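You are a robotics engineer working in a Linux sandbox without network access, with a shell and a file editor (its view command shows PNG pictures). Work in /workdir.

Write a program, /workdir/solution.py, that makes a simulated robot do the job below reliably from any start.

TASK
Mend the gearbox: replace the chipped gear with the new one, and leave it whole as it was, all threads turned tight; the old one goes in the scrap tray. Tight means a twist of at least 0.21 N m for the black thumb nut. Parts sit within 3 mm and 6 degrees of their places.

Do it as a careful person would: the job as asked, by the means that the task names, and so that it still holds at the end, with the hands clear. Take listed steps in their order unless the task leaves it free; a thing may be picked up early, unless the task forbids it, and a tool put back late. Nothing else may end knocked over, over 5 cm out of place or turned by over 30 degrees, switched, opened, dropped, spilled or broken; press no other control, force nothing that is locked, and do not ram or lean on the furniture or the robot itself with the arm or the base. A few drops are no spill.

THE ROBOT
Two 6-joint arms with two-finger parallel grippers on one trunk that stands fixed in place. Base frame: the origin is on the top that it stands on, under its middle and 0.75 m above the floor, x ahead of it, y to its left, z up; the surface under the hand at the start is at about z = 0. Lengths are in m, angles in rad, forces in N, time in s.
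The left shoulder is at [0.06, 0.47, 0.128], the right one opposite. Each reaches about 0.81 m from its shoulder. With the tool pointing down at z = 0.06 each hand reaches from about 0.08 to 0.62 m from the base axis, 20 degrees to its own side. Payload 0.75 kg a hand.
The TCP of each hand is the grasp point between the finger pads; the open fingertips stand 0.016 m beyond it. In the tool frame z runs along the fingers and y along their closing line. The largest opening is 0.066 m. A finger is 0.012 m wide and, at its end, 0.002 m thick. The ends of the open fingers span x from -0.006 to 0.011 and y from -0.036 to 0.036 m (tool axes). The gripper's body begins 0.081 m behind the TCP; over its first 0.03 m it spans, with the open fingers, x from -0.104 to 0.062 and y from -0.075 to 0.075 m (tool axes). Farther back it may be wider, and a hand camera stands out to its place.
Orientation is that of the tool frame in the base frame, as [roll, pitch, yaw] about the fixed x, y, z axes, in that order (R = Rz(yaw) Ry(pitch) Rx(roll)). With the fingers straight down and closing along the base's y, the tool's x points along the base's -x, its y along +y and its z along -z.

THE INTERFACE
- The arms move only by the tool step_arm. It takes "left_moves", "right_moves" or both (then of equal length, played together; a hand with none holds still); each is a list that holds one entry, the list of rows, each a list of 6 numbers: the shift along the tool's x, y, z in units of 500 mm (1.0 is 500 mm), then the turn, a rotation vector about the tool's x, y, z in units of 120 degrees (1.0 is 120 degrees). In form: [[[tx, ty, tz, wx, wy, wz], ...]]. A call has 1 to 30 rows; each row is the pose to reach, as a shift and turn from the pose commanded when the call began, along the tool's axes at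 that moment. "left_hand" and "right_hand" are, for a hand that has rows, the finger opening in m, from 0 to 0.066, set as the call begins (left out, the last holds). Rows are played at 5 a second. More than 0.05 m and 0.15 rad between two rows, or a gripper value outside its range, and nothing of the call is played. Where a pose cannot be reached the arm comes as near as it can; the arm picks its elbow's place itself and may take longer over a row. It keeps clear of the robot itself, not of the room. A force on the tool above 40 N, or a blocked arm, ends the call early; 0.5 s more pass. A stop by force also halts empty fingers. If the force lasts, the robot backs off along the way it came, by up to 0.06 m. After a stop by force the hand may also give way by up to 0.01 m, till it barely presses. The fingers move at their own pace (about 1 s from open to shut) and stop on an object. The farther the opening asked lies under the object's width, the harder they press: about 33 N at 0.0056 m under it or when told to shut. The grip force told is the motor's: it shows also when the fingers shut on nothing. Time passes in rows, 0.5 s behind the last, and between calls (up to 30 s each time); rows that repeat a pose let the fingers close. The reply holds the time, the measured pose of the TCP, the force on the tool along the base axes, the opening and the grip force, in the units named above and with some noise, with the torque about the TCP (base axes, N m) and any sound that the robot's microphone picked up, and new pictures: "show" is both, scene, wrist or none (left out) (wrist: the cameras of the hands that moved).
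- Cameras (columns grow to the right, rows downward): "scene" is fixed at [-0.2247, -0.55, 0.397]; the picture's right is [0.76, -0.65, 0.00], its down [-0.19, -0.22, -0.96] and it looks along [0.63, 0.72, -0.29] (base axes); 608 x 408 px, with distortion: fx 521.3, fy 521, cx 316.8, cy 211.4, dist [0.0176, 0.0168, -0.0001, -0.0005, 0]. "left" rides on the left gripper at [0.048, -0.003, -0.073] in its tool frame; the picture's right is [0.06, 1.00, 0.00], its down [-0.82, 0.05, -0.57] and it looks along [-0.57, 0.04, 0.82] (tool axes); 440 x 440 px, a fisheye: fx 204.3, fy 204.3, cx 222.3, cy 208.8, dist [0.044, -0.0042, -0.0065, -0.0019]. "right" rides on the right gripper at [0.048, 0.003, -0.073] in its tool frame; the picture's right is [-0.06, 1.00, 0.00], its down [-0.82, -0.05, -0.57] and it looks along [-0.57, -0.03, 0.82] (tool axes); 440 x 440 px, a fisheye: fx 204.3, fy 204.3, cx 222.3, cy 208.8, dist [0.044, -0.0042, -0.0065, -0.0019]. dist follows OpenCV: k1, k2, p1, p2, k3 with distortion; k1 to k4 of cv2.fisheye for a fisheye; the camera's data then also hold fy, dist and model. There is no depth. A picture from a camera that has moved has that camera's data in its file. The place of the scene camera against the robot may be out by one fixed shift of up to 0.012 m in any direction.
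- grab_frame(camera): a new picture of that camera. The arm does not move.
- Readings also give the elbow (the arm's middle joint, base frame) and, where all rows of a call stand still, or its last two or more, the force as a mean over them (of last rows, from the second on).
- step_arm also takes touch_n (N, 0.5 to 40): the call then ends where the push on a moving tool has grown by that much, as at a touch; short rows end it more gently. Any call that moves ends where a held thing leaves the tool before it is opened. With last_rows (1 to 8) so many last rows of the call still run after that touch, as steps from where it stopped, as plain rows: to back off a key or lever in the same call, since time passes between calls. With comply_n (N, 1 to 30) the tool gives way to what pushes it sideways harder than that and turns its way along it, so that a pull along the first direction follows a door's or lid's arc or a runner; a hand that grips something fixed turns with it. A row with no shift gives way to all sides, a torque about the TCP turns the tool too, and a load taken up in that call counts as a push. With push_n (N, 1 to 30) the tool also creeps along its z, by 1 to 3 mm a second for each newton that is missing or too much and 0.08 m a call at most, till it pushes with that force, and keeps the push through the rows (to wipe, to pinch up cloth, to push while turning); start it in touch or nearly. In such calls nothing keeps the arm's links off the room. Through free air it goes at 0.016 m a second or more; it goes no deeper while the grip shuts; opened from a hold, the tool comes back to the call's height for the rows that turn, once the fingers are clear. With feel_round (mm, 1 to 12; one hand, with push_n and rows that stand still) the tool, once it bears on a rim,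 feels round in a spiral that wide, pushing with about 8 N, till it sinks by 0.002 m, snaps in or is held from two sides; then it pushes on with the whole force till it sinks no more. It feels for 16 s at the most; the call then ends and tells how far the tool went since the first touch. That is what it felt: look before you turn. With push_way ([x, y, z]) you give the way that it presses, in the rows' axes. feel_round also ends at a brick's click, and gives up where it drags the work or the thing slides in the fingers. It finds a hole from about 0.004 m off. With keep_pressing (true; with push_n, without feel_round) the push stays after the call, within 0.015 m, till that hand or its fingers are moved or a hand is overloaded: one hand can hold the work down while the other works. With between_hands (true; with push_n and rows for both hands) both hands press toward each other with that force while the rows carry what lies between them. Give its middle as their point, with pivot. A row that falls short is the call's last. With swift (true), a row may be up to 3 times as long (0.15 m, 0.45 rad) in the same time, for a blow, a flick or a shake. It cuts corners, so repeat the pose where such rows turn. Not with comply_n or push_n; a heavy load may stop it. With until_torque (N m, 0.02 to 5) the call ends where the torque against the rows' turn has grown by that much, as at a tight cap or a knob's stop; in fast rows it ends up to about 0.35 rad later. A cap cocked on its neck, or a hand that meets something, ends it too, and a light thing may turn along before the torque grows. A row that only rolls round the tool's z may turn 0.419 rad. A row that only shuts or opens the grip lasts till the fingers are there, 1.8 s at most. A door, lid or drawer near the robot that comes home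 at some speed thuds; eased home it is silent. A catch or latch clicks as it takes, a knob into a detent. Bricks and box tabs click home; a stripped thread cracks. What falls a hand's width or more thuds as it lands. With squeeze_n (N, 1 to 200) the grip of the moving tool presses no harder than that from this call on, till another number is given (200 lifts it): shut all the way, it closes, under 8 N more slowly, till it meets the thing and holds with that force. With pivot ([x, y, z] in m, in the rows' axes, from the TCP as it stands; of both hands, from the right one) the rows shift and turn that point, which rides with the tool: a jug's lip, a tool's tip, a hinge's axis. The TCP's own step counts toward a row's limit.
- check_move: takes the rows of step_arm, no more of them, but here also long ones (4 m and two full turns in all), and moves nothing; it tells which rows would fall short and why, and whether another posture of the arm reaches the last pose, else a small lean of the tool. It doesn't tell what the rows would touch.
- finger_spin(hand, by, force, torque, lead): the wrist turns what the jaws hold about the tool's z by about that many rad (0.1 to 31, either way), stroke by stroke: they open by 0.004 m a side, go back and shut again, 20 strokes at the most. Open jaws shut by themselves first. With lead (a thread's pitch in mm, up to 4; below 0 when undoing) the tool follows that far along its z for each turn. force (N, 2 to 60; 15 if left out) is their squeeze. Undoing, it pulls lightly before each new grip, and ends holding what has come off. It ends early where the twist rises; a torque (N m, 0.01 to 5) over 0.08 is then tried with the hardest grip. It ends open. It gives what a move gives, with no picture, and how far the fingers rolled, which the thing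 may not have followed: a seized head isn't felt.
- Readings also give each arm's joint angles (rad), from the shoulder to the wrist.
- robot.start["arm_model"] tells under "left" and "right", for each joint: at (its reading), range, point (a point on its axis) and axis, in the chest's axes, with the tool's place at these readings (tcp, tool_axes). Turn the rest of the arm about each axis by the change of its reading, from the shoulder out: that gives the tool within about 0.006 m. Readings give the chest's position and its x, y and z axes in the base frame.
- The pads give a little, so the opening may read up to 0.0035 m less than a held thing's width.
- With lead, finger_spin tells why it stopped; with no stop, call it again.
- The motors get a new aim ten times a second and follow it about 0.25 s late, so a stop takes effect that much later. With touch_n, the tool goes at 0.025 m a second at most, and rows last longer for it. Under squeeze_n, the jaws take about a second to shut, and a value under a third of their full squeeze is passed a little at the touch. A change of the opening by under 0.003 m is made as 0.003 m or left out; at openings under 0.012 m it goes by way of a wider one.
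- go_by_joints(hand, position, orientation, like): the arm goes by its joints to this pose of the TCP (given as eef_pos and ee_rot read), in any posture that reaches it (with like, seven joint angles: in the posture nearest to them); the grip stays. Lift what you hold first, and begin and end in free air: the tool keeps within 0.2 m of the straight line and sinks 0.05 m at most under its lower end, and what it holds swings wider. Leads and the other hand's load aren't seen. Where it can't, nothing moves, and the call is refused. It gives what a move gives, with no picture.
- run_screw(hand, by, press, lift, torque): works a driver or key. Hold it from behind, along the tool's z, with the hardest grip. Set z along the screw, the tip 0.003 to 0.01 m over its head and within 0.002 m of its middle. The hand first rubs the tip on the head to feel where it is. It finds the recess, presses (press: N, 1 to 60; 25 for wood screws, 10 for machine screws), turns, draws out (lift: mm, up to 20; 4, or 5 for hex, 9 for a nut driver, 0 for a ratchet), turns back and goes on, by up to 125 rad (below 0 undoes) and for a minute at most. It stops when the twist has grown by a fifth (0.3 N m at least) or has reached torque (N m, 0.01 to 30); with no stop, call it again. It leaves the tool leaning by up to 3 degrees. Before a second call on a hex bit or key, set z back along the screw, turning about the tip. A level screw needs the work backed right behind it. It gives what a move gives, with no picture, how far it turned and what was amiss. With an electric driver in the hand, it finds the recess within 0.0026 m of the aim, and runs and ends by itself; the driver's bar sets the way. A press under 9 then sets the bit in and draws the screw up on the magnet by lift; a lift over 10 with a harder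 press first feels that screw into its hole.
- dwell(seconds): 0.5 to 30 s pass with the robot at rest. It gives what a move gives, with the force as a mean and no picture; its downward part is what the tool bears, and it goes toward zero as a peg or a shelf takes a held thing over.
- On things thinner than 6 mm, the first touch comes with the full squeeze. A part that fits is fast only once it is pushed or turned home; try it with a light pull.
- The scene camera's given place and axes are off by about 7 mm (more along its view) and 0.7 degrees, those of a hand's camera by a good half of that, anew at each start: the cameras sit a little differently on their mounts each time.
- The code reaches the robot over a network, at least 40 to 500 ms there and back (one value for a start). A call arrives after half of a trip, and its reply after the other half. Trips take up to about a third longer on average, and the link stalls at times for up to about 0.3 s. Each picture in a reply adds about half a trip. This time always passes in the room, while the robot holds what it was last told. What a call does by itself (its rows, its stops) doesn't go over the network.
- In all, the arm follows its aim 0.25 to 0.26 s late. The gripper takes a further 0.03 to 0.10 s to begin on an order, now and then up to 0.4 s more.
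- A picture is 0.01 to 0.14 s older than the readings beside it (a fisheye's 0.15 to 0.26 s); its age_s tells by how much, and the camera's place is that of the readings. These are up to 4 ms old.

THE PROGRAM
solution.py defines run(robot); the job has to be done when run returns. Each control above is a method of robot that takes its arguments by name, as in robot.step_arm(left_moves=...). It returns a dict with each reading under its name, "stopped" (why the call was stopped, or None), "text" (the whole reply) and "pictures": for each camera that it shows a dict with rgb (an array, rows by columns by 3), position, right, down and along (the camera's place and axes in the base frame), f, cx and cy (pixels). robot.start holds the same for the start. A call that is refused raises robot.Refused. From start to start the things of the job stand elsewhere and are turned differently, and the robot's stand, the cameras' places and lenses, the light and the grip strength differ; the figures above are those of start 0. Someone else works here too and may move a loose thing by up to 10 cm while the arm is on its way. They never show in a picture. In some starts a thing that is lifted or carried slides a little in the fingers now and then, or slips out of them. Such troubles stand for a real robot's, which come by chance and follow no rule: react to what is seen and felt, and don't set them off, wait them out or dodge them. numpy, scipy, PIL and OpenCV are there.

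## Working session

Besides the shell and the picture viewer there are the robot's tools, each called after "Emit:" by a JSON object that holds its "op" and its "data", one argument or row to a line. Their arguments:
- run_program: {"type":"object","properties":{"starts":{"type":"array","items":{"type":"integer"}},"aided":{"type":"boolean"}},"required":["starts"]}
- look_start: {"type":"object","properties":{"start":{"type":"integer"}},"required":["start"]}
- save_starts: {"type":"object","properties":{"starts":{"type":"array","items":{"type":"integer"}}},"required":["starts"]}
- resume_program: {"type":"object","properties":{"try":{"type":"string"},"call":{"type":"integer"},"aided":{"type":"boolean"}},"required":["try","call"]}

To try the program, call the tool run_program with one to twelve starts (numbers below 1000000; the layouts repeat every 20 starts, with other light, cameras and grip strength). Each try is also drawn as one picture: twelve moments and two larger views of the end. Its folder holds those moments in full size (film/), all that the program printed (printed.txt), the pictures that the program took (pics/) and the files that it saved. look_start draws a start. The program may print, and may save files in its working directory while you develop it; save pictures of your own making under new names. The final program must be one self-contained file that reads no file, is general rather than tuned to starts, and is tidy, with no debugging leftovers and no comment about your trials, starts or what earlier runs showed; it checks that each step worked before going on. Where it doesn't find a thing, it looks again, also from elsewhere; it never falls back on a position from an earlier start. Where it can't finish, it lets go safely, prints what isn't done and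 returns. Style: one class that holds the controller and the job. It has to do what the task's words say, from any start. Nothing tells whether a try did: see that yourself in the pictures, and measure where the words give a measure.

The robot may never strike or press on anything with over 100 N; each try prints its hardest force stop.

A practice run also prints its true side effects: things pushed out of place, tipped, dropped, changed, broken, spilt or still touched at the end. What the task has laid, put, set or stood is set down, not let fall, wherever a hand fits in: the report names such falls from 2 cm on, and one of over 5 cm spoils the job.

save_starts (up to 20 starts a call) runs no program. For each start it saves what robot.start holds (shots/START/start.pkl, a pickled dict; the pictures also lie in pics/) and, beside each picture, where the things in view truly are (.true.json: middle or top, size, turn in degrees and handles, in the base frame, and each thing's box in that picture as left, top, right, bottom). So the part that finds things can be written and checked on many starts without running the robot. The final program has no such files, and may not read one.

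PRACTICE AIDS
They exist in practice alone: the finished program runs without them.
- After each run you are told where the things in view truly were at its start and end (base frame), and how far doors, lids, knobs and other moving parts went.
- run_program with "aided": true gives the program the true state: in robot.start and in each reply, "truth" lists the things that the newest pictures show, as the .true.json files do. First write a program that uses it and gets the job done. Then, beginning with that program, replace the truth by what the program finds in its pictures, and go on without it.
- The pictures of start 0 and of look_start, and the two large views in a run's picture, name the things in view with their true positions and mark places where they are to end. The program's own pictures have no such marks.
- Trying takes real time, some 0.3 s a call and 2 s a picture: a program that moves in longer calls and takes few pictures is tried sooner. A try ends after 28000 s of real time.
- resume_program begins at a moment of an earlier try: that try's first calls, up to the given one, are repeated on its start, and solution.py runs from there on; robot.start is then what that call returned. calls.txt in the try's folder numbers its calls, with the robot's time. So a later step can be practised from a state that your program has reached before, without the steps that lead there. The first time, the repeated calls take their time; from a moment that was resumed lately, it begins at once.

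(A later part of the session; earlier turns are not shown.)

View /workdir/v/a.png

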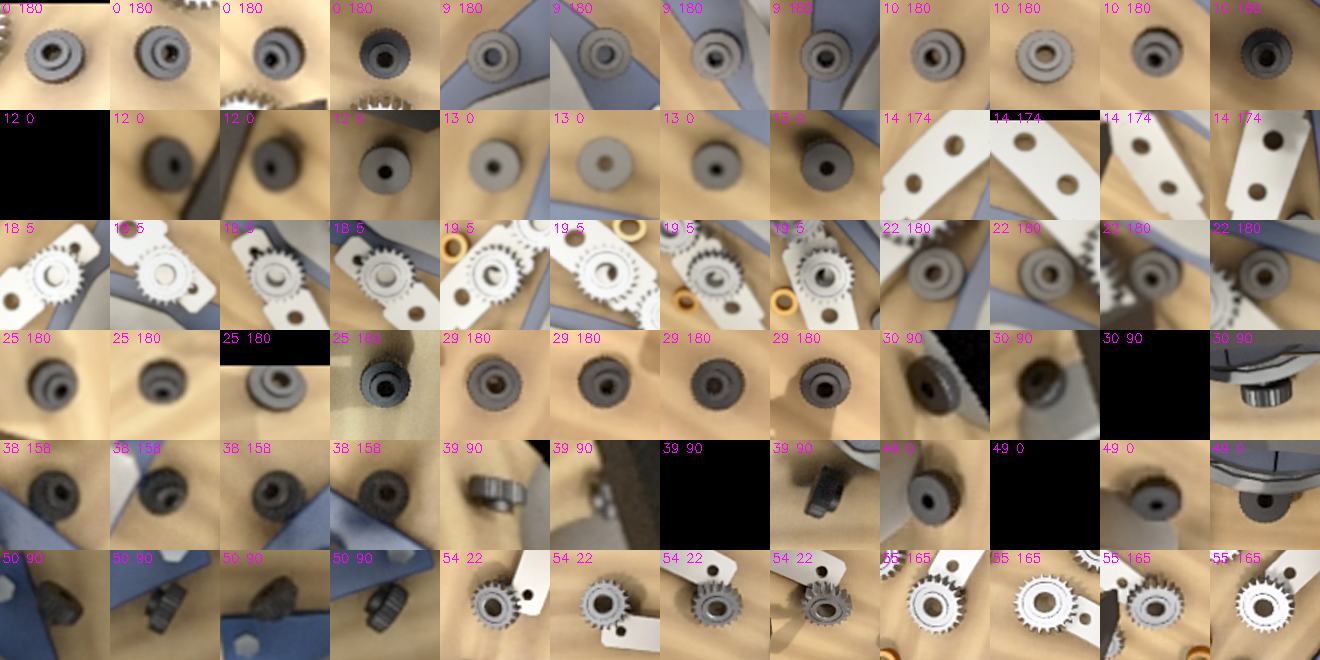

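```bash
cd /workdir && ls && wc -l src/*.py job.py
```

```text
__pycache__
a1.py
a10.py
a11.py
a12.py
a13.py
a14.py
a15.py
a16.py
a17.py
a18.py
a19.py
a2.py
a20.py
a21.py
a3.py
a4.py
a5.py
a6.py
a7.py
a8.py
a9.py
ba.py
build.sh
calls.py
charts.py
dd.py
dev.py
drops.py
ed.py
ev.sh
exp.py
gz.py
hist.py
job.py
job_v1.py
job_v2.py
kin.py
lg.sh
lin.pkl
mont.py
mounts.pkl
off.py
pics
plot.py
pnp.pkl
runs
shots
show.py
solution.py
src
start0
tr.py
tw.py
v
vis.py
   137 src/10_geometry.py
   317 src/20_vision.py
   245 src/30_parts.py
   188 src/50_control.py
   100 src/55_calibration.py
    77 src/60_planning.py
    72 src/65_finding.py
   237 src/70_handling.py
   116 src/80_job.py
  1489 job.py
  2978 total
```

```bash
cd /workdir && cat src/10*.py src/20*.py src/30*.py
```

```text
"""Mends the gearbox with the hand cameras as the only measuring tools.

The gearbox serves as the calibration target for both arms, and all poses are kept in its
frame (the "room"): origin on the table under its middle, y along the end plate, z up.
"""
from contextlib import suppress
from itertools import product
from types import SimpleNamespace as Record

import cv2
import numpy as np
from numpy.linalg import inv, norm
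from scipy.spatial.transform import Rotation

# ---------------------------------------------------------------- geometry


def rot(vector):
    return cv2.Rodrigues(np.asarray(vector, float))[0]


def rotvec(matrix):
    return Rotation.from_matrix(matrix).as_rotvec()


def frame(position=(0, 0, 0), axes=np.eye(3)):
    pose = np.eye(4)
    pose[:3, :3], pose[:3, 3] = axes, position
    return pose


def twist(x):
    return frame(x[:3], rot(x[3:]))


def level(position, yaw=0.0):
    return frame(position, rot([0, 0, yaw]))


def downward(position, yaw):
    """Tool pose with the fingers down and the camera facing along the heading yaw."""
    return level(position, yaw) @ np.diag([-1.0, 1.0, -1.0, 1.0])


def above(pose, height):
    return frame([0, 0, height]) @ pose


def heading(tool):
    return np.arctan2(-tool[0, 1], tool[1, 1])


def yaw_of(pose):
    return np.arctan2(pose[1, 0] - pose[0, 1], pose[0, 0] + pose[1, 1])


def wrap(angle, period=2 * np.pi):
    return (angle + period / 2) % period - period / 2


def apply(pose, points):
    return np.asarray(points) @ pose[:3, :3].T + pose[:3, 3]


def difference(goal, pose):
    return np.r_[goal[:3, 3] - pose[:3, 3], rotvec(goal[:3, :3] @ pose[:3, :3].T)]


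def unit(vectors):
    return vectors / (norm(vectors, axis=-1, keepdims=True) + 1e-12)


# ---------------------------------------------------------------- arm kinematics

JOINTS = [0, 1, 3, 4, 5, 6]
DEAD_BAND = np.array([2.5, 16, 6, 0.7, 2.5, 3]) * 1e-3
# Expected size of an arm's errors: joint zeros, sag, and a small twist of each link.
ERROR_SIZE = np.r_[0.06, [0.025] * 5, [0.015] * 6,
                   0.03, 0.03, 0.001, [0.004] * 3, ([0.0008] * 3 + [0.005] * 3) * 5]


def chain(arm, q, errors=None):
    """Tool pose, joint Jacobian and link frames: as read, or in the room with the errors."""
    pose, links = np.eye(4), []
    if errors is not None:
        q = q + errors[:6] + errors[6:12] * chain(arm, q)[1][2]
        pose = arm.stand
    for j in range(6):
        pose = pose @ frame(arm.points[j])
        if errors is not None:
            pose = pose @ twist(errors[12 + 6 * j:18 + 6 * j])
        links.append(pose)
        turn = rot(arm.axes[j] * (q[j] - arm.zero[j]))
        pose = pose @ frame(-turn @ arm.points[j], turn)
    pose, links = pose @ arm.tool, np.array(links)
    axes = np.einsum("jab,jb->ja", links[:, :3, :3], arm.axes)
    return pose, np.vstack([np.cross(axes, pose[:3, 3] - links[:, :3, 3]).T, axes.T]), links


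def joints_for(arm, goal, q, errors=None):
    """Joint angles near q, within their limits, that come closest to the goal."""
    for _ in range(25):
        pose, jacobian, _ = chain(arm, q, errors)
        for _ in range(2):
            step = np.linalg.solve(jacobian.T @ jacobian + 1e-6 * np.eye(6),
                                   jacobian.T @ difference(goal, pose))
            jacobian[:, np.where(step < 0, q <= arm.limits[0], q >= arm.limits[1])] = 0
        q = np.clip(q + step / max(1, 2 * np.abs(step).max()), *arm.limits)
        if norm(step) < 1e-4:
            break
    return q


def fit_errors(arm):
    """The arm's errors that best explain where its camera was seen to be."""
    errors = arm.errors
    for _ in range(2):
        matrix, vector = np.diag(ERROR_SIZE ** -2), -errors / ERROR_SIZE ** 2
        for q, camera, weight in arm.sightings:
            tool, jacobian, links = chain(arm, q, errors)
            expected = tool @ arm.mount
            joints = jacobian.copy()
            joints[:3] += np.cross(jacobian[3:].T, expected[:3, 3] - tool[:3, 3]).T
            slopes = [joints, joints * jacobian[2]]
            for link in links:
                axes = link[:3, :3]
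                lever = np.cross(axes.T, expected[:3, 3] - link[:3, 3]).T
                slopes.append(np.block([[axes, lever], [np.zeros((3, 3)), axes]]))
            slopes = np.hstack(slopes)
            miss = difference(camera, expected)
            weight = weight / (1 + (miss @ weight @ miss / 60 if len(arm.sightings) > 10 else 0))
            matrix = matrix + slopes.T @ weight @ slopes
            vector = vector + slopes.T @ weight @ miss
        errors = errors + np.linalg.solve(matrix, vector)
    return errors


# ---------------------------------------------------------------- pictures and solids

WOOD, BLUE, GREY, STEEL, BLACK, UNSEEN = range(6)
TINT = np.array([-0.7, 0.5, -0.15, -0.1, -0.1, 0.0])
LIGHTNESS = np.array([1.0, 0.6, 1.0, 1.0, -0.3, 0.0])
EDGE_INSET = np.array([0.0, 0.47, 0.4, 0.0, -0.06, 0.0])


def make_view(picture):
    """A picture with its lens, and as cues each pixel's blueness, lightness and greenness."""
    rgb = picture["rgb"].astype(np.float32)
    smooth = cv2.GaussianBlur(rgb, (0, 0), 0.7) + 12
    red, green, blue = cv2.split(np.log(smooth))
    axes = Rotation.from_matrix(np.c_[picture["right"], picture["down"], picture["along"]])
    return Record(rgb=rgb, read=frame(picture["position"], axes.as_matrix()),
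                  cues=np.dstack([blue - red, np.log(smooth.mean(2)), green - (red + blue) / 2]),
                  focal=np.array([picture["f"], picture["fy"]]), dist=picture["dist"],
                  centre=np.array([picture["cx"], picture["cy"]]))


def stretch(view, angle):
    k, a = view.dist, np.minimum(angle * angle, 1.9)
    return 1 + a * (k[0] + a * (k[1] + a * (k[2] + a * k[3])))


def project(view, points):
    """Fisheye pixels of points in the camera's frame."""
    radius = np.hypot(points[..., 0], points[..., 1]) + 1e-12
    angle = np.arctan2(radius, points[..., 2])
    scale = angle * stretch(view, angle) / radius
    return view.centre + view.focal * points[..., :2] * scale[..., None]


def in_picture(view, pixels):
    size = np.array(view.rgb.shape[1::-1])
    inside = ((pixels > 4) & (pixels < size - 5)).all(-1)
    return inside & (norm((pixels - view.centre) / view.focal, axis=-1) < 1.05)


def sample(image, pixels):
    return cv2.remap(image, pixels.astype(np.float32), None, cv2.INTER_LINEAR)


def ring(radius, count=32):
    angles = np.arange(count) * 2 * np.pi / count
    return radius * np.c_[np.cos(angles), np.sin(angles)]


def oblong(x, y):
    return np.array([[x, y], [-x, y], [-x, -y], [x, -y]])


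def bevelled(corners, cut):
    before, after = (unit(np.roll(corners, s, 0) - corners) * cut for s in (1, -1))
    return np.stack([corners + before, corners + after], 1).reshape(-1, 2)


def prism(corners, bottom, top, kind):
    count = len(corners)
    return np.c_[corners, np.full(count, bottom)], np.c_[corners, np.full(count, top)], kind


def moved(solids, pose):
    return [(apply(pose, low), apply(pose, high), kind) for low, high, kind in solids]


def faces(solid):
    """Outward normals and offsets of a convex prism's sides, bottom and top."""
    low, high, _ = solid
    k = len(low) // 3
    caps = [np.cross(rim[k] - rim[0], rim[2 * k] - rim[0]) for rim in (low, high)]
    normals = unit(np.vstack([np.cross(np.roll(low, -1, 0) - low, high - low)] + caps))
    anchors = np.vstack([low, low[0], high[0]])
    normals *= np.sign(((anchors - (low + high).mean(0) / 2) * normals).sum(1))[:, None]
    return normals, (normals * anchors).sum(1)


def first_hit(solids, eye, rays):
    """Index of the solid that each ray from the eye meets first, or -1."""
    depth, which = np.full(len(rays), np.inf), np.full(len(rays), -1)
    for index, solid in enumerate(solids):
        corners = np.vstack(solid[:2]) - eye
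        middle = corners.mean(0)
        size = ((corners - middle) ** 2).sum(1).max()
        near = np.flatnonzero(middle @ middle - (rays @ middle) ** 2 < size)
        normals, offsets = faces(solid)
        slope = rays[near] @ normals.T
        reach = (offsets - normals @ eye) / np.where(slope == 0, 1e-12, slope)
        enter = np.where(slope < 0, reach, 0).max(1)
        hit = (enter < np.where(slope >= 0, reach, np.inf).min(1)) & (enter < depth[near])
        depth[near[hit]], which[near[hit]] = enter[hit], index
    return which


def contour(solid, eye, spacing=0.012):
    """Points on a solid's outline (of steel: of its top), with tangents and outward ways."""
    low, high, kind = solid
    normals, offsets = faces(solid)
    facing = normals @ eye > offsets
    side = facing[:-2]
    top, bottom, upright = side != facing[-1], side != facing[-2], side != np.roll(side, 1)
    middle = (low + high).mean(0) / 2
    if kind == STEEL:
        top, bottom, upright, middle = side | True, side & False, side & False, high.mean(0)
    begins = np.vstack([high[top], low[bottom], low[upright]])
    ends = np.vstack([np.roll(high, -1, 0)[top], np.roll(low, -1, 0)[bottom], high[upright]])
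    spans = norm(unit(begins - eye) - unit(ends - eye), axis=1) + 1e-9
    marks = np.arange(spacing / 2, spans.sum(), spacing)
    edge = np.searchsorted(np.cumsum(spans), marks)
    along = (ends - begins)[edge]
    points = ends[edge] - along * ((np.cumsum(spans)[edge] - marks) / spans[edge])[:, None]
    outward = unit(np.cross(along, points - eye))
    return points, unit(along), outward * np.sign(((points - middle) * outward).sum(1))[:, None]


def pixel_normals(view, camera, points, tangents, outward):
    pixels, along, out = (project(view, apply(inv(camera), points + 1e-4 * way))
                          for way in (0, tangents, outward))
    normals = unit((along - pixels)[:, ::-1] * [1, -1])
    return pixels, normals * np.sign((normals * (out - pixels)).sum(1))[:, None]


def edge_sites(view, camera, solids, others=()):
    """Where the solids' outlines should show, and which change of tint or light marks them."""
    eye = camera[:3, 3]
    owners = [i for i, solid in enumerate(solids) if solid[2] != UNSEEN]
    outlines = [contour(solids[i], eye) for i in owners]
    points, tangents, outward = (np.vstack(column) for column in zip(*outlines))
    owner = np.repeat(owners, [len(outline[0]) for outline in outlines])
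    scene = list(solids) + list(others) + moved(view.fingers, camera)
    rays = np.vstack([unit(points - eye) + outward * k for k in (-0.01, -0.001, 0.001, 0.01)])
    hits = first_hit(scene, eye, unit(rays)).reshape(4, -1)
    deep, inner, outer, far = np.array([solid[2] for solid in scene] + [WOOD])[hits]
    pixels, normals = pixel_normals(view, camera, points, tangents, outward)
    dark = (inner == BLACK) | (outer == BLACK)
    change = np.c_[TINT[outer] - TINT[inner], dark * (LIGHTNESS[outer] - LIGHTNESS[inner])]
    good = ((hits[1] == owner) & (deep == inner) & (far == outer) & (outer != UNSEEN)
            & in_picture(view, pixels) & (norm(change, axis=1) > 0.3))
    return points[good], pixels[good], normals[good], unit(change[good]), EDGE_INSET[inner[good]]


def find_edges(view, pixels, normals, change, reach):
    """How far along each normal the expected change lies, and whether it is there at all."""
    steps = np.arange(-reach - 1.5, reach + 1.51, 0.5)
    cues = sample(view.cues, pixels[:, None] + normals[:, None] * steps[:, None])
    profile = (cues[..., :2] * change[:, None]).sum(2)
    rise, steps = profile[:, 6:] - profile[:, :-6], steps[3:-3]
    best = (np.minimum(rise, 0.5 + 0.1 * rise) * (1 - 0.4 * (steps / reach) ** 2)).argmax(1)
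    shift, found = steps[best], rise[np.arange(len(best)), best] > 0.12
    if reach > 3:
        return shift, found
    steps = np.arange(-2.5, 2.51, 0.25)
    rgb = sample(view.rgb, pixels[:, None] + normals[:, None] * (shift[:, None] + steps)[..., None])
    sign = np.sign(change)
    profile = np.where(sign[:, 1:] != 0, rgb.mean(2) * sign[:, 1:],
                       (rgb[..., 2] - rgb[..., 0]) * sign[:, :1])
    rise = np.diff(profile, axis=1)
    rise = np.maximum(rise - 0.3 * rise.max(1, keepdims=True), 0) + 1e-9
    return shift + rise @ (steps[1:] - 0.125) / rise.sum(1), found


def track(view, camera, sites, reaches, hold=None):
    """Fits the camera's pose in a thing's frame to the edges that sites(camera) expects.

    hold gives the standard deviations with which the thing keeps its first pose, in its own axes.
    """
    first = camera
    stiffness = np.diag(np.full(6, 1e-6) if hold is None else 0.5 / np.square(hold))
    damping = np.diag([1e5] * 3 + [10.0] * 3)
    for reach in reaches:
        points, pixels, normals, change, inset = sites(camera)
        count = len(points)
        if count < 20:
            return Record(camera=first, share=0.0, count=count)
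        shift, found = find_edges(view, pixels, normals, change, reach)
        seen = (pixels + normals * (shift + inset)[:, None])[found]
        points, normals = points[found], normals[found]
        for round_ in range(8):
            local = apply(inv(camera), points)
            pixels = project(view, local)
            miss = ((seen - pixels) * normals).sum(1)
            slopes = np.stack([((project(view, local + 1e-6 * way) - pixels) * normals).sum(1) * 1e6
                               for way in camera[:3, :3]], 1)
            slopes = np.c_[slopes, np.cross(points, slopes)]
            scale = max(0.5, 0.5 * reach * 0.75 ** round_)
            weights = (1 + (miss / scale) ** 2) ** (-1 if round_ < 4 or reach < 3 else -2)
            information = slopes.T @ (slopes * weights[:, None])
            strayed = difference(first @ inv(camera), np.eye(4))
            step = np.linalg.solve(information + stiffness + damping,
                                   slopes.T @ (weights * miss) - stiffness @ strayed)
            camera = inv(twist(step)) @ camera
    return Record(camera=camera, share=(np.abs(miss) < 1).sum() / count, count=count,
                  information=information, points=points, miss=miss)


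# ---------------------------------------------------------------- the hand

TIP = 0.016
# The hand from above, as discs (ahead, left, radius): the fingers' rail, and what lies higher.
RAIL = np.array([[0, 0.05, 0.03], [0, -0.05, 0.03]])
STALK = np.array([[-0.045, 0, 0.02], [0.05, 0, 0.028], [0.085, 0, 0.028]])


def finger_solids(gap):
    """Hulls of the fingers in the tool's frame, a little oversize."""
    solids = []
    for side in (-1, 1):
        def section(x0, x1, inner, outer, z):
            y0, y1 = side * (gap / 2 + inner), side * (gap / 2 + outer)
            return np.array([[x0, y0, z], [x1, y0, z], [x1, y1, z], [x0, y1, z]])
        waist = section(-0.02, 0.0195, 0.003, 0.024, -0.03)
        solids += [(section(-0.002, 0.0095, -0.001, 0.003, TIP + 0.001), waist, UNSEEN),
                   (section(-0.02, 0.021, 0.003, 0.043, -0.028),
                    section(-0.03, 0.026, 0.005, 0.043, -0.07), UNSEEN)]
< truncated lines 352-386 >
....meshgrid(np.arange(-0.48, 0.6, CELL), np.arange(-0.72, 0.72, CELL)))


def from_above(view, height, hidden_by=()):
    """Per cell: blueness and greenness against the wood, and how steeply it is seen, if at all."""
    points = np.dstack([CELLS, np.full(CELLS.shape[:2], height)])
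    pixels = project(view, apply(inv(view.camera), points))
    mask = open_pixels(view, view.fingers + view.load + moved(hidden_by, inv(view.camera)))
    steepness = unit(view.camera[:3, 3] - points)[..., 2]
    steepness *= (sample(mask, pixels) > 0) & (steepness > 0.5)
    cues = sample(view.cues, pixels)[..., ::2]
    shown = cues[steepness > 0]
    cues -= np.median(shown[shown[:, 0] <= np.percentile(shown[:, 0], 70)], axis=0)
    return cues[..., 0], cues[..., 1], steepness


def looks_wooden(blueness, greenness):
    return (blueness > -0.45) & (blueness < 0.3) & (np.abs(greenness) < 0.11)


def at_cells(chart, points):
    column, row = np.moveaxis(np.rint((points - CELLS[0, 0]) / CELL).astype(int), -1, 0)
    return chart[row.clip(0, chart.shape[0] - 1), column.clip(0, chart.shape[1] - 1)]


def disc(centre, radius):
    return norm(CELLS - centre[:2], axis=2) < radius


def cells_within(solid):
    normals, offsets = faces(solid)
    return (CELLS @ normals[:-2, :2].T < offsets[:-2] + CELL / 2).all(2)


def distances(blocked):
    return CELL * cv2.distanceTransform((~blocked).astype(np.uint8), cv2.DIST_L2, 5)


def opened(mask, size):
    kernel = np.ones((2 * int(size / CELL / 2) + 1,) * 2)
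    return cv2.morphologyEx(mask.astype(np.uint8), cv2.MORPH_OPEN, kernel) > 0


def red_patches(view):
    """Red patches as poses with the long side along y, and by how much they miss the tray's size."""
    blueness, greenness, steepness = from_above(view, 0.026)
    red = opened((greenness < -0.2) & (blueness < 0.35) & (steepness > 0), 0.012)
    for outline in cv2.findContours(red.astype(np.uint8), cv2.RETR_EXTERNAL, cv2.CHAIN_APPROX_NONE)[0]:
        centre, sides, angle = cv2.minAreaRect(outline)
        yaw = np.radians(angle + 90 * (sides[0] > sides[1]))
        yield Record(pose=level([*(CELLS[0, 0] + np.array(centre) * CELL), 0.004], yaw),
                     miss=np.abs(np.sort(sides) * CELL - [0.112, 0.142]).max())


def find_base(view):
    """Rough pose of the gearbox from its blue base."""
    blueness, _, steepness = from_above(view, 0.012)
    blueness = np.where(steepness > 0, np.clip(blueness, 0, 1.2), 0.4).astype(np.float32)
    grid = np.dstack(np.meshgrid(*[np.arange(-45, 46) * CELL] * 2))
    options = []
    for yaw in np.radians(np.arange(-88, 89, 4)):
        outside = (np.abs(grid @ rot([0, 0, yaw])[:2, :2]) - [0.065, 0.135]).max(2)
        zones = [(outside > low) & (outside <= high) for low, high in ((-1, 0), (-0.02, 0), (0, 0.025))]
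        kernel = sum(weight * zone / zone.sum() for weight, zone in zip((0.5, 1, -1.3), zones))
        _, score, _, (column, row) = cv2.minMaxLoc(cv2.filter2D(blueness, -1, kernel))
        options.append((score, level([*CELLS[row, column], 0], yaw)))
    return max(options, key=lambda option: option[0])[1]


# ---------------------------------------------------------------- the gearbox

SHAFT_Y, STUD_Y = 0.022, 0.092
SHAFT_TOP, STUD_TOP = 0.113, 0.123
GEAR_HEIGHT = 0.0128
LAYER = [0.0362 + 0.0131 * k for k in range(5)]
PLATE_Z, NUT_Z = 0.101, 0.111
THREAD_PITCH, THREAD_LENGTH = 0.00125, 0.0075
BASE = (0.065, 0.1347)
HOUSING = np.array([[46.4, 50], [20.5, 109.7], [-20.5, 109.7], [-46.4, 50],
                    [-50.2, -54.7], [-20.3, -109.7], [20.3, -109.7], [50.2, -54.7]]) / 1000


def pins(bottom, margin=0.0):
    """The posts, studs and shafts from a height upward."""
    sizes = ((STUD_Y, 0.0105, PLATE_Z), (STUD_Y, 0.0045, STUD_TOP), (SHAFT_Y, 0.0075, SHAFT_TOP))
    return [prism(ring(radius + margin, 12) + [0, side * y], bottom, top, UNSEEN)
            for side in (-1, 1) for y, radius, top in sizes if top > bottom]


def fixed_solids():
    """What stays in place: base, housing, bolts, pins and the three lowest gears."""
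    solids = [prism(oblong(*BASE), 0.0009, 0.0104, BLUE),
              prism(bevelled(HOUSING, 0.003), 0.0104, 0.0316, GREY)]
    solids += [prism(ring(0.0073, 12) + at, 0.0104, 0.0152, GREY) for at in oblong(0.05, 0.12)]
    for y, radius, top in ((-SHAFT_Y, 0.031, LAYER[1]), (SHAFT_Y, 0.022, LAYER[2])):
        solids.append(prism(ring(radius, 16) + [0, y], 0.0316, top, UNSEEN))
    return solids + pins(0.0316)


def floor_at(spot):
    """Height of the housing, the base or the table at a spot."""
    if cv2.pointPolygonTest(HOUSING.astype(np.float32), (float(spot[0]), float(spot[1])), False) > 0:
        return 0.0316
    return 0.0104 if (np.abs(spot) < BASE).all() else 0.0


def circle_marks(radius, z, count, y=0.0):
    """Marks are points on a part's upper edges, each followed by its edge's direction."""
    around = ring(1, count)
    return np.c_[radius * around + [0, y], np.full(count, z), -around[:, 1], around[:, 0], np.zeros(count)]


def line_marks(begin, end, z, count):
    points = np.linspace([*begin, z], [*end, z], count)
    return np.c_[points, np.tile(unit(points[-1] - points[0]), (count, 1))]


def make_part(name, sort, y, z, radius, height, solids, marks):
    """A loose part; its frame lies in the middle of its underside."""
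    return Record(name=name, sort=sort, seat=frame([0, y, z]), pose=frame([0, y, z]), fitted=True,
                  radius=radius, height=height, solids=solids, teeth=0, least_score=0.45,
                  marks=np.vstack(marks), far_marks=np.vstack(marks),
                  pin_top=STUD_TOP if z >= PLATE_Z else SHAFT_TOP)


def make_gear(name, teeth, side, layer, hub=False):
    """A gear of module 2 mm, with a tooth on its x axis."""
    pitch = 0.001 * teeth
    solids = [prism(ring(pitch + 0.002), 0, GEAR_HEIGHT, UNSEEN)]
    tooth = np.vstack([line_marks([pitch - 0.0013, 0.00105 * s], [pitch + 0.0003, 0.00055 * s],
                                  GEAR_HEIGHT, 2) for s in (-1, 1)]
                      + [circle_marks(pitch - 0.0025, GEAR_HEIGHT, 2 * teeth)[1]])
    rim = [(tooth.reshape(-1, 3) @ rot([0, 0, 2 * np.pi * k / teeth])).reshape(-1, 6)
           for k in range(teeth)]
    middle = [circle_marks(0.0082, 0.025 if hub else GEAR_HEIGHT, 48)]
    if hub:
        solids.append(prism(ring(0.0135), GEAR_HEIGHT, 0.025, UNSEEN))
        middle.append(circle_marks(0.0133, 0.025, 36))
    gear = make_part(name, "gear", side * SHAFT_Y, LAYER[layer], pitch + 0.002, GEAR_HEIGHT,
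                     solids, rim + middle)
    gear.teeth, gear.least_score = teeth, 0.36
    gear.far_marks = np.vstack([circle_marks(pitch - 0.001, GEAR_HEIGHT, 64)] + middle)
    return gear


def make_nut(name, side):
    solids = [prism(ring(0.0136), 0.0064, 0.0144, BLACK), prism(ring(0.008), 0, 0.0064, UNSEEN)]
    marks = [circle_marks(0.01315, 0.0144, 48), circle_marks(0.0041, 0.0144, 24)]
    return make_part(name, "nut", side * STUD_Y, NUT_Z, 0.0137, 0.0144, solids, marks)


def make_plate():
    solids = [prism(bevelled(oblong(x, y), 0.004), 0, 0.01, STEEL)
              for x, y in ((0.0232, 0.0452), (0.0151, 0.1079))]
    edges = np.array([[[23, 2], [23, 41]], [[15, 48], [15, 104]], [[2, 108], [11, 108]]]) / 1000
    marks = [line_marks(*(edge * signs), 0.01, count)
             for signs in oblong(1, 1) for edge, count in zip(edges, (8, 10, 5))]
    marks += [circle_marks(radius, 0.01, count, side * y) for side in (-1, 1)
              for radius, count, y in ((0.0078, 28, SHAFT_Y), (0.0045, 14, STUD_Y))]
    return make_part("end plate", "plate", 0, PLATE_Z, 0.0233, 0.01, solids, marks)


def make_collar():
    return make_part("bronze collar", "collar", -SHAFT_Y, LAYER[4], 0.013, 0.012,
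                     [prism(ring(0.013), 0, 0.012, UNSEEN)],
                     [circle_marks(0.0124, 0.012, 40), circle_marks(0.008, 0.012, 32)])


def make_parts():
    """The parts in the order in which they come off, the chipped gear last."""
    chipped = make_gear("chipped gear", 25, -1, 1)
    chipped.least_score = 0.26
    return [make_nut("left thumb nut", 1), make_nut("right thumb nut", -1),
            make_plate(), make_collar(),
            make_gear("hub gear", 25, 1, 3, hub=True),
            make_gear("nineteen-tooth gear", 19, -1, 3),
            make_gear("left twenty-two-tooth gear", 22, 1, 2),
            make_gear("right twenty-two-tooth gear", 22, -1, 2), chipped]


def over_pin(part, within=0.006):
    return part.pose is not None and norm((part.pose - part.seat)[:2, 3]) < within


def footprint(part):
    """Discs (x, y, radius) that cover the part in its own frame."""
    spots = np.linspace(-0.092, 0.092, 9) if part.sort == "plate" else [0]
    return np.array([[0, y, part.radius] for y in spots])


def cells_under(part, margin):
    return np.any([disc(apply(part.pose, [x, y, 0]), radius + margin)
                   for x, y, radius in footprint(part)], axis=0)


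# ---------------------------------------------------------------- finding loose parts
# The shiny parts turn from white to black in the hand's shadow, so they are matched by the
# direction of their edges alone, as a complex number with twice the edge's angle.

# Spreads of a pose: shifts along x, y, z and turns about x, y.
LYING = [0.004, 0.004, 0.0008, 0.005, 0.005]
LYING_ASKEW = [0.004, 0.004, 0.004, 0.11, 0.11]
SEATED = [0.0008, 0.0008, 0.0008, 0.01, 0.01]
HELD = [0.0015, 0.0006, 0.0007, 0.012, 0.015]
HELD_ASKEW = [0.005, 0.001, 0.004, 0.03, 0.2]


def edge_fields(view):
    """The picture's edge directions, once blurred and once sharp."""
    logs = np.log(cv2.GaussianBlur(view.rgb, (0, 0), 0.6) + 12)
    logs += 1.5 * (logs - logs.mean(2, keepdims=True))
    dx, dy = (cv2.Scharr(logs, -1, 1 - k, k) / 32 for k in (0, 1))
    energy = (dx * dx + dy * dy).sum(2)
    scale = view.open / (energy + cv2.GaussianBlur(energy, (0, 0), 1.5) + 0.006)
    sharp = np.dstack([(dy * dy - dx * dx).sum(2), (-2 * dx * dy).sum(2)]) * 1.5 * scale[..., None]
    return cv2.GaussianBlur(sharp, (0, 0), 1.8), sharp


def mark_pixels(view, marks, poses):
    """Pixels and doubled directions of the marks for each of many poses."""
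    poses = (inv(view.camera) @ poses).astype(np.float32)
    points = np.vstack([marks[:, :3], marks[:, :3] + 5e-4 * marks[:, 3:]]).astype(np.float32)
    pixels = project(view, points @ poses[:, :3, :3].transpose(0, 2, 1) + poses[:, None, :3, 3])
    pixels, ahead = np.split(pixels, 2, axis=1)
    x, y = np.moveaxis(unit(ahead - pixels), -1, 0)
    return pixels, np.dstack([x * x - y * y, 2 * x * y])


def edge_scores(view, field, marks, poses):
    scores = []
    for batch in np.array_split(poses, len(poses) // 2000 + 1):
        pixels, directions = mark_pixels(view, marks, batch)
        scores.append((sample(field, pixels) * directions).sum(2).mean(1))
    return np.concatenate(scores)


def varied(part, pose, steps, axes=np.eye(3)):
    """The pose shifted, and turned about the part's top, by each step along the given axes."""
    top = apply(pose, [0, 0, part.height])
    turns = Rotation.from_rotvec(steps[:, 3:] @ axes.T).as_matrix()
    moves = np.tile(np.eye(4), (len(steps), 1, 1))
    moves[:, :3, :3], moves[:, :3, 3] = turns, top - turns @ top + steps[:, :3] @ axes.T
    return moves @ pose


def climb(view, part, guess, spread, axes, random):
    """Narrows a cloud of poses down on the best one, first in the blurred field."""
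    mean, scatter = np.zeros(6), np.diag(spread)
    far = norm((view.camera - guess)[:3, 3]) > 0.19
    for field, marks in zip(view.fields, (part.far_marks if far else part.marks, part.marks)):
        for _ in range(8):
            steps = mean + random.normal(size=(300, len(scatter))) @ scatter
            steps = steps.clip(-2.2 * spread, 2.2 * spread)
            scores = edge_scores(view, field, marks, varied(part, guess, steps, axes))
            best = steps[np.argsort(0.004 * ((steps / spread) ** 2).sum(1) - scores)[:30]]
            mean, scatter = best.mean(0), (best - mean) / np.sqrt(30)
        scatter = np.diag(np.minimum(spread, [0.0007] * 3 + [0.04, 0.04, 0.03]))
    pose = varied(part, guess, mean[None], axes)
    shown = sample(view.open, mark_pixels(view, part.marks, pose)[0]).mean()
    return Record(pose=pose[0], score=edge_scores(view, field, part.marks, pose)[0] / max(shown, 0.6))


def match(view, part, guess, spread, axes=np.eye(3)):
    """The part's pose within about twice the spread of the guess, and its score."""
    random, pitch = np.random.default_rng(0), 2 * np.pi / part.teeth if part.teeth else 0
    spread = np.r_[spread, 0.03 if part.sort == "plate" else pitch / 4 + 1e-6]
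    return max((climb(view, part, guess @ level([0, 0, 0], share * pitch), spread, axes, random)
                for share in (0, 0.25, 0.5, -0.25)), key=lambda found: found.score)


def likelier(part, plain, askew):
    """A pose askew must score clearly better, above all for a small part."""
    return askew if askew.score > plain.score + (0.06 if part.radius < 0.015 else 0.025) else plain


def match_lying(view, part, guess, floor):
    flat = level([*guess[:2, 3], floor], yaw_of(guess))
    return likelier(part, match(view, part, flat, LYING), match(view, part, guess, LYING_ASKEW))


def match_on_pin(view, part, guess):
    """The same for a part on the gearbox, without the edges that pins or the hand's load hide."""
    eye = view.camera[:3, 3]
    screens = pins(guess[2, 3] + part.height + 0.001, 0.002) + moved(view.load, view.camera)
    shown = first_hit(screens, eye, unit(apply(guess, part.marks[:, :3]) - eye)) < 0
    if shown.mean() < 0.2:
        return Record(pose=guess, score=0.0)
    marks = part.marks[shown]
    return match(view, Record(**{**vars(part), "marks": marks, "far_marks": marks}), guess, SEATED)


def scan(view, part, allowed):
    """The likeliest poses of a part that lies on one of the allowed cells, seen from afar."""
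    blueness, greenness, steepness = from_above(view, part.height)
    odd = cv2.blur(1.0 - looks_wooden(blueness, greenness), (7, 7))
    spots = CELLS[allowed & (steepness > 0.68) & (odd > (0.7 if part.sort == "plate" else 0.2))]
    if part.sort == "plate":
        shapes = [level([0, 0, 0], yaw_of(part.pose) + turn) for turn in np.arange(-1.56, 1.57, 0.04)]
    else:
        shapes = [level([x, y, 0]) for x, y in oblong(CELL / 4, CELL / 4)]
    if not len(spots):
        return []
    places = np.array([frame([*spot, floor_at(spot) + 0.002]) for spot in spots])
    poses = (places[:, None] @ np.array(shapes)).reshape(-1, 4, 4)
    scores, options = edge_scores(view, view.fields[0], part.far_marks[::2], poses), []
    for _ in range(3):
        pose = poses[scores.argmax()]
        scores[norm(poses[:, :2, 3] - pose[:2, 3], axis=1) < 0.012] = -1
        found = match(view, part, pose, LYING_ASKEW)
        found.score += edge_scores(view, view.fields[0], part.far_marks, found.pose[None])[0]
        options.append(found)
    return options
```

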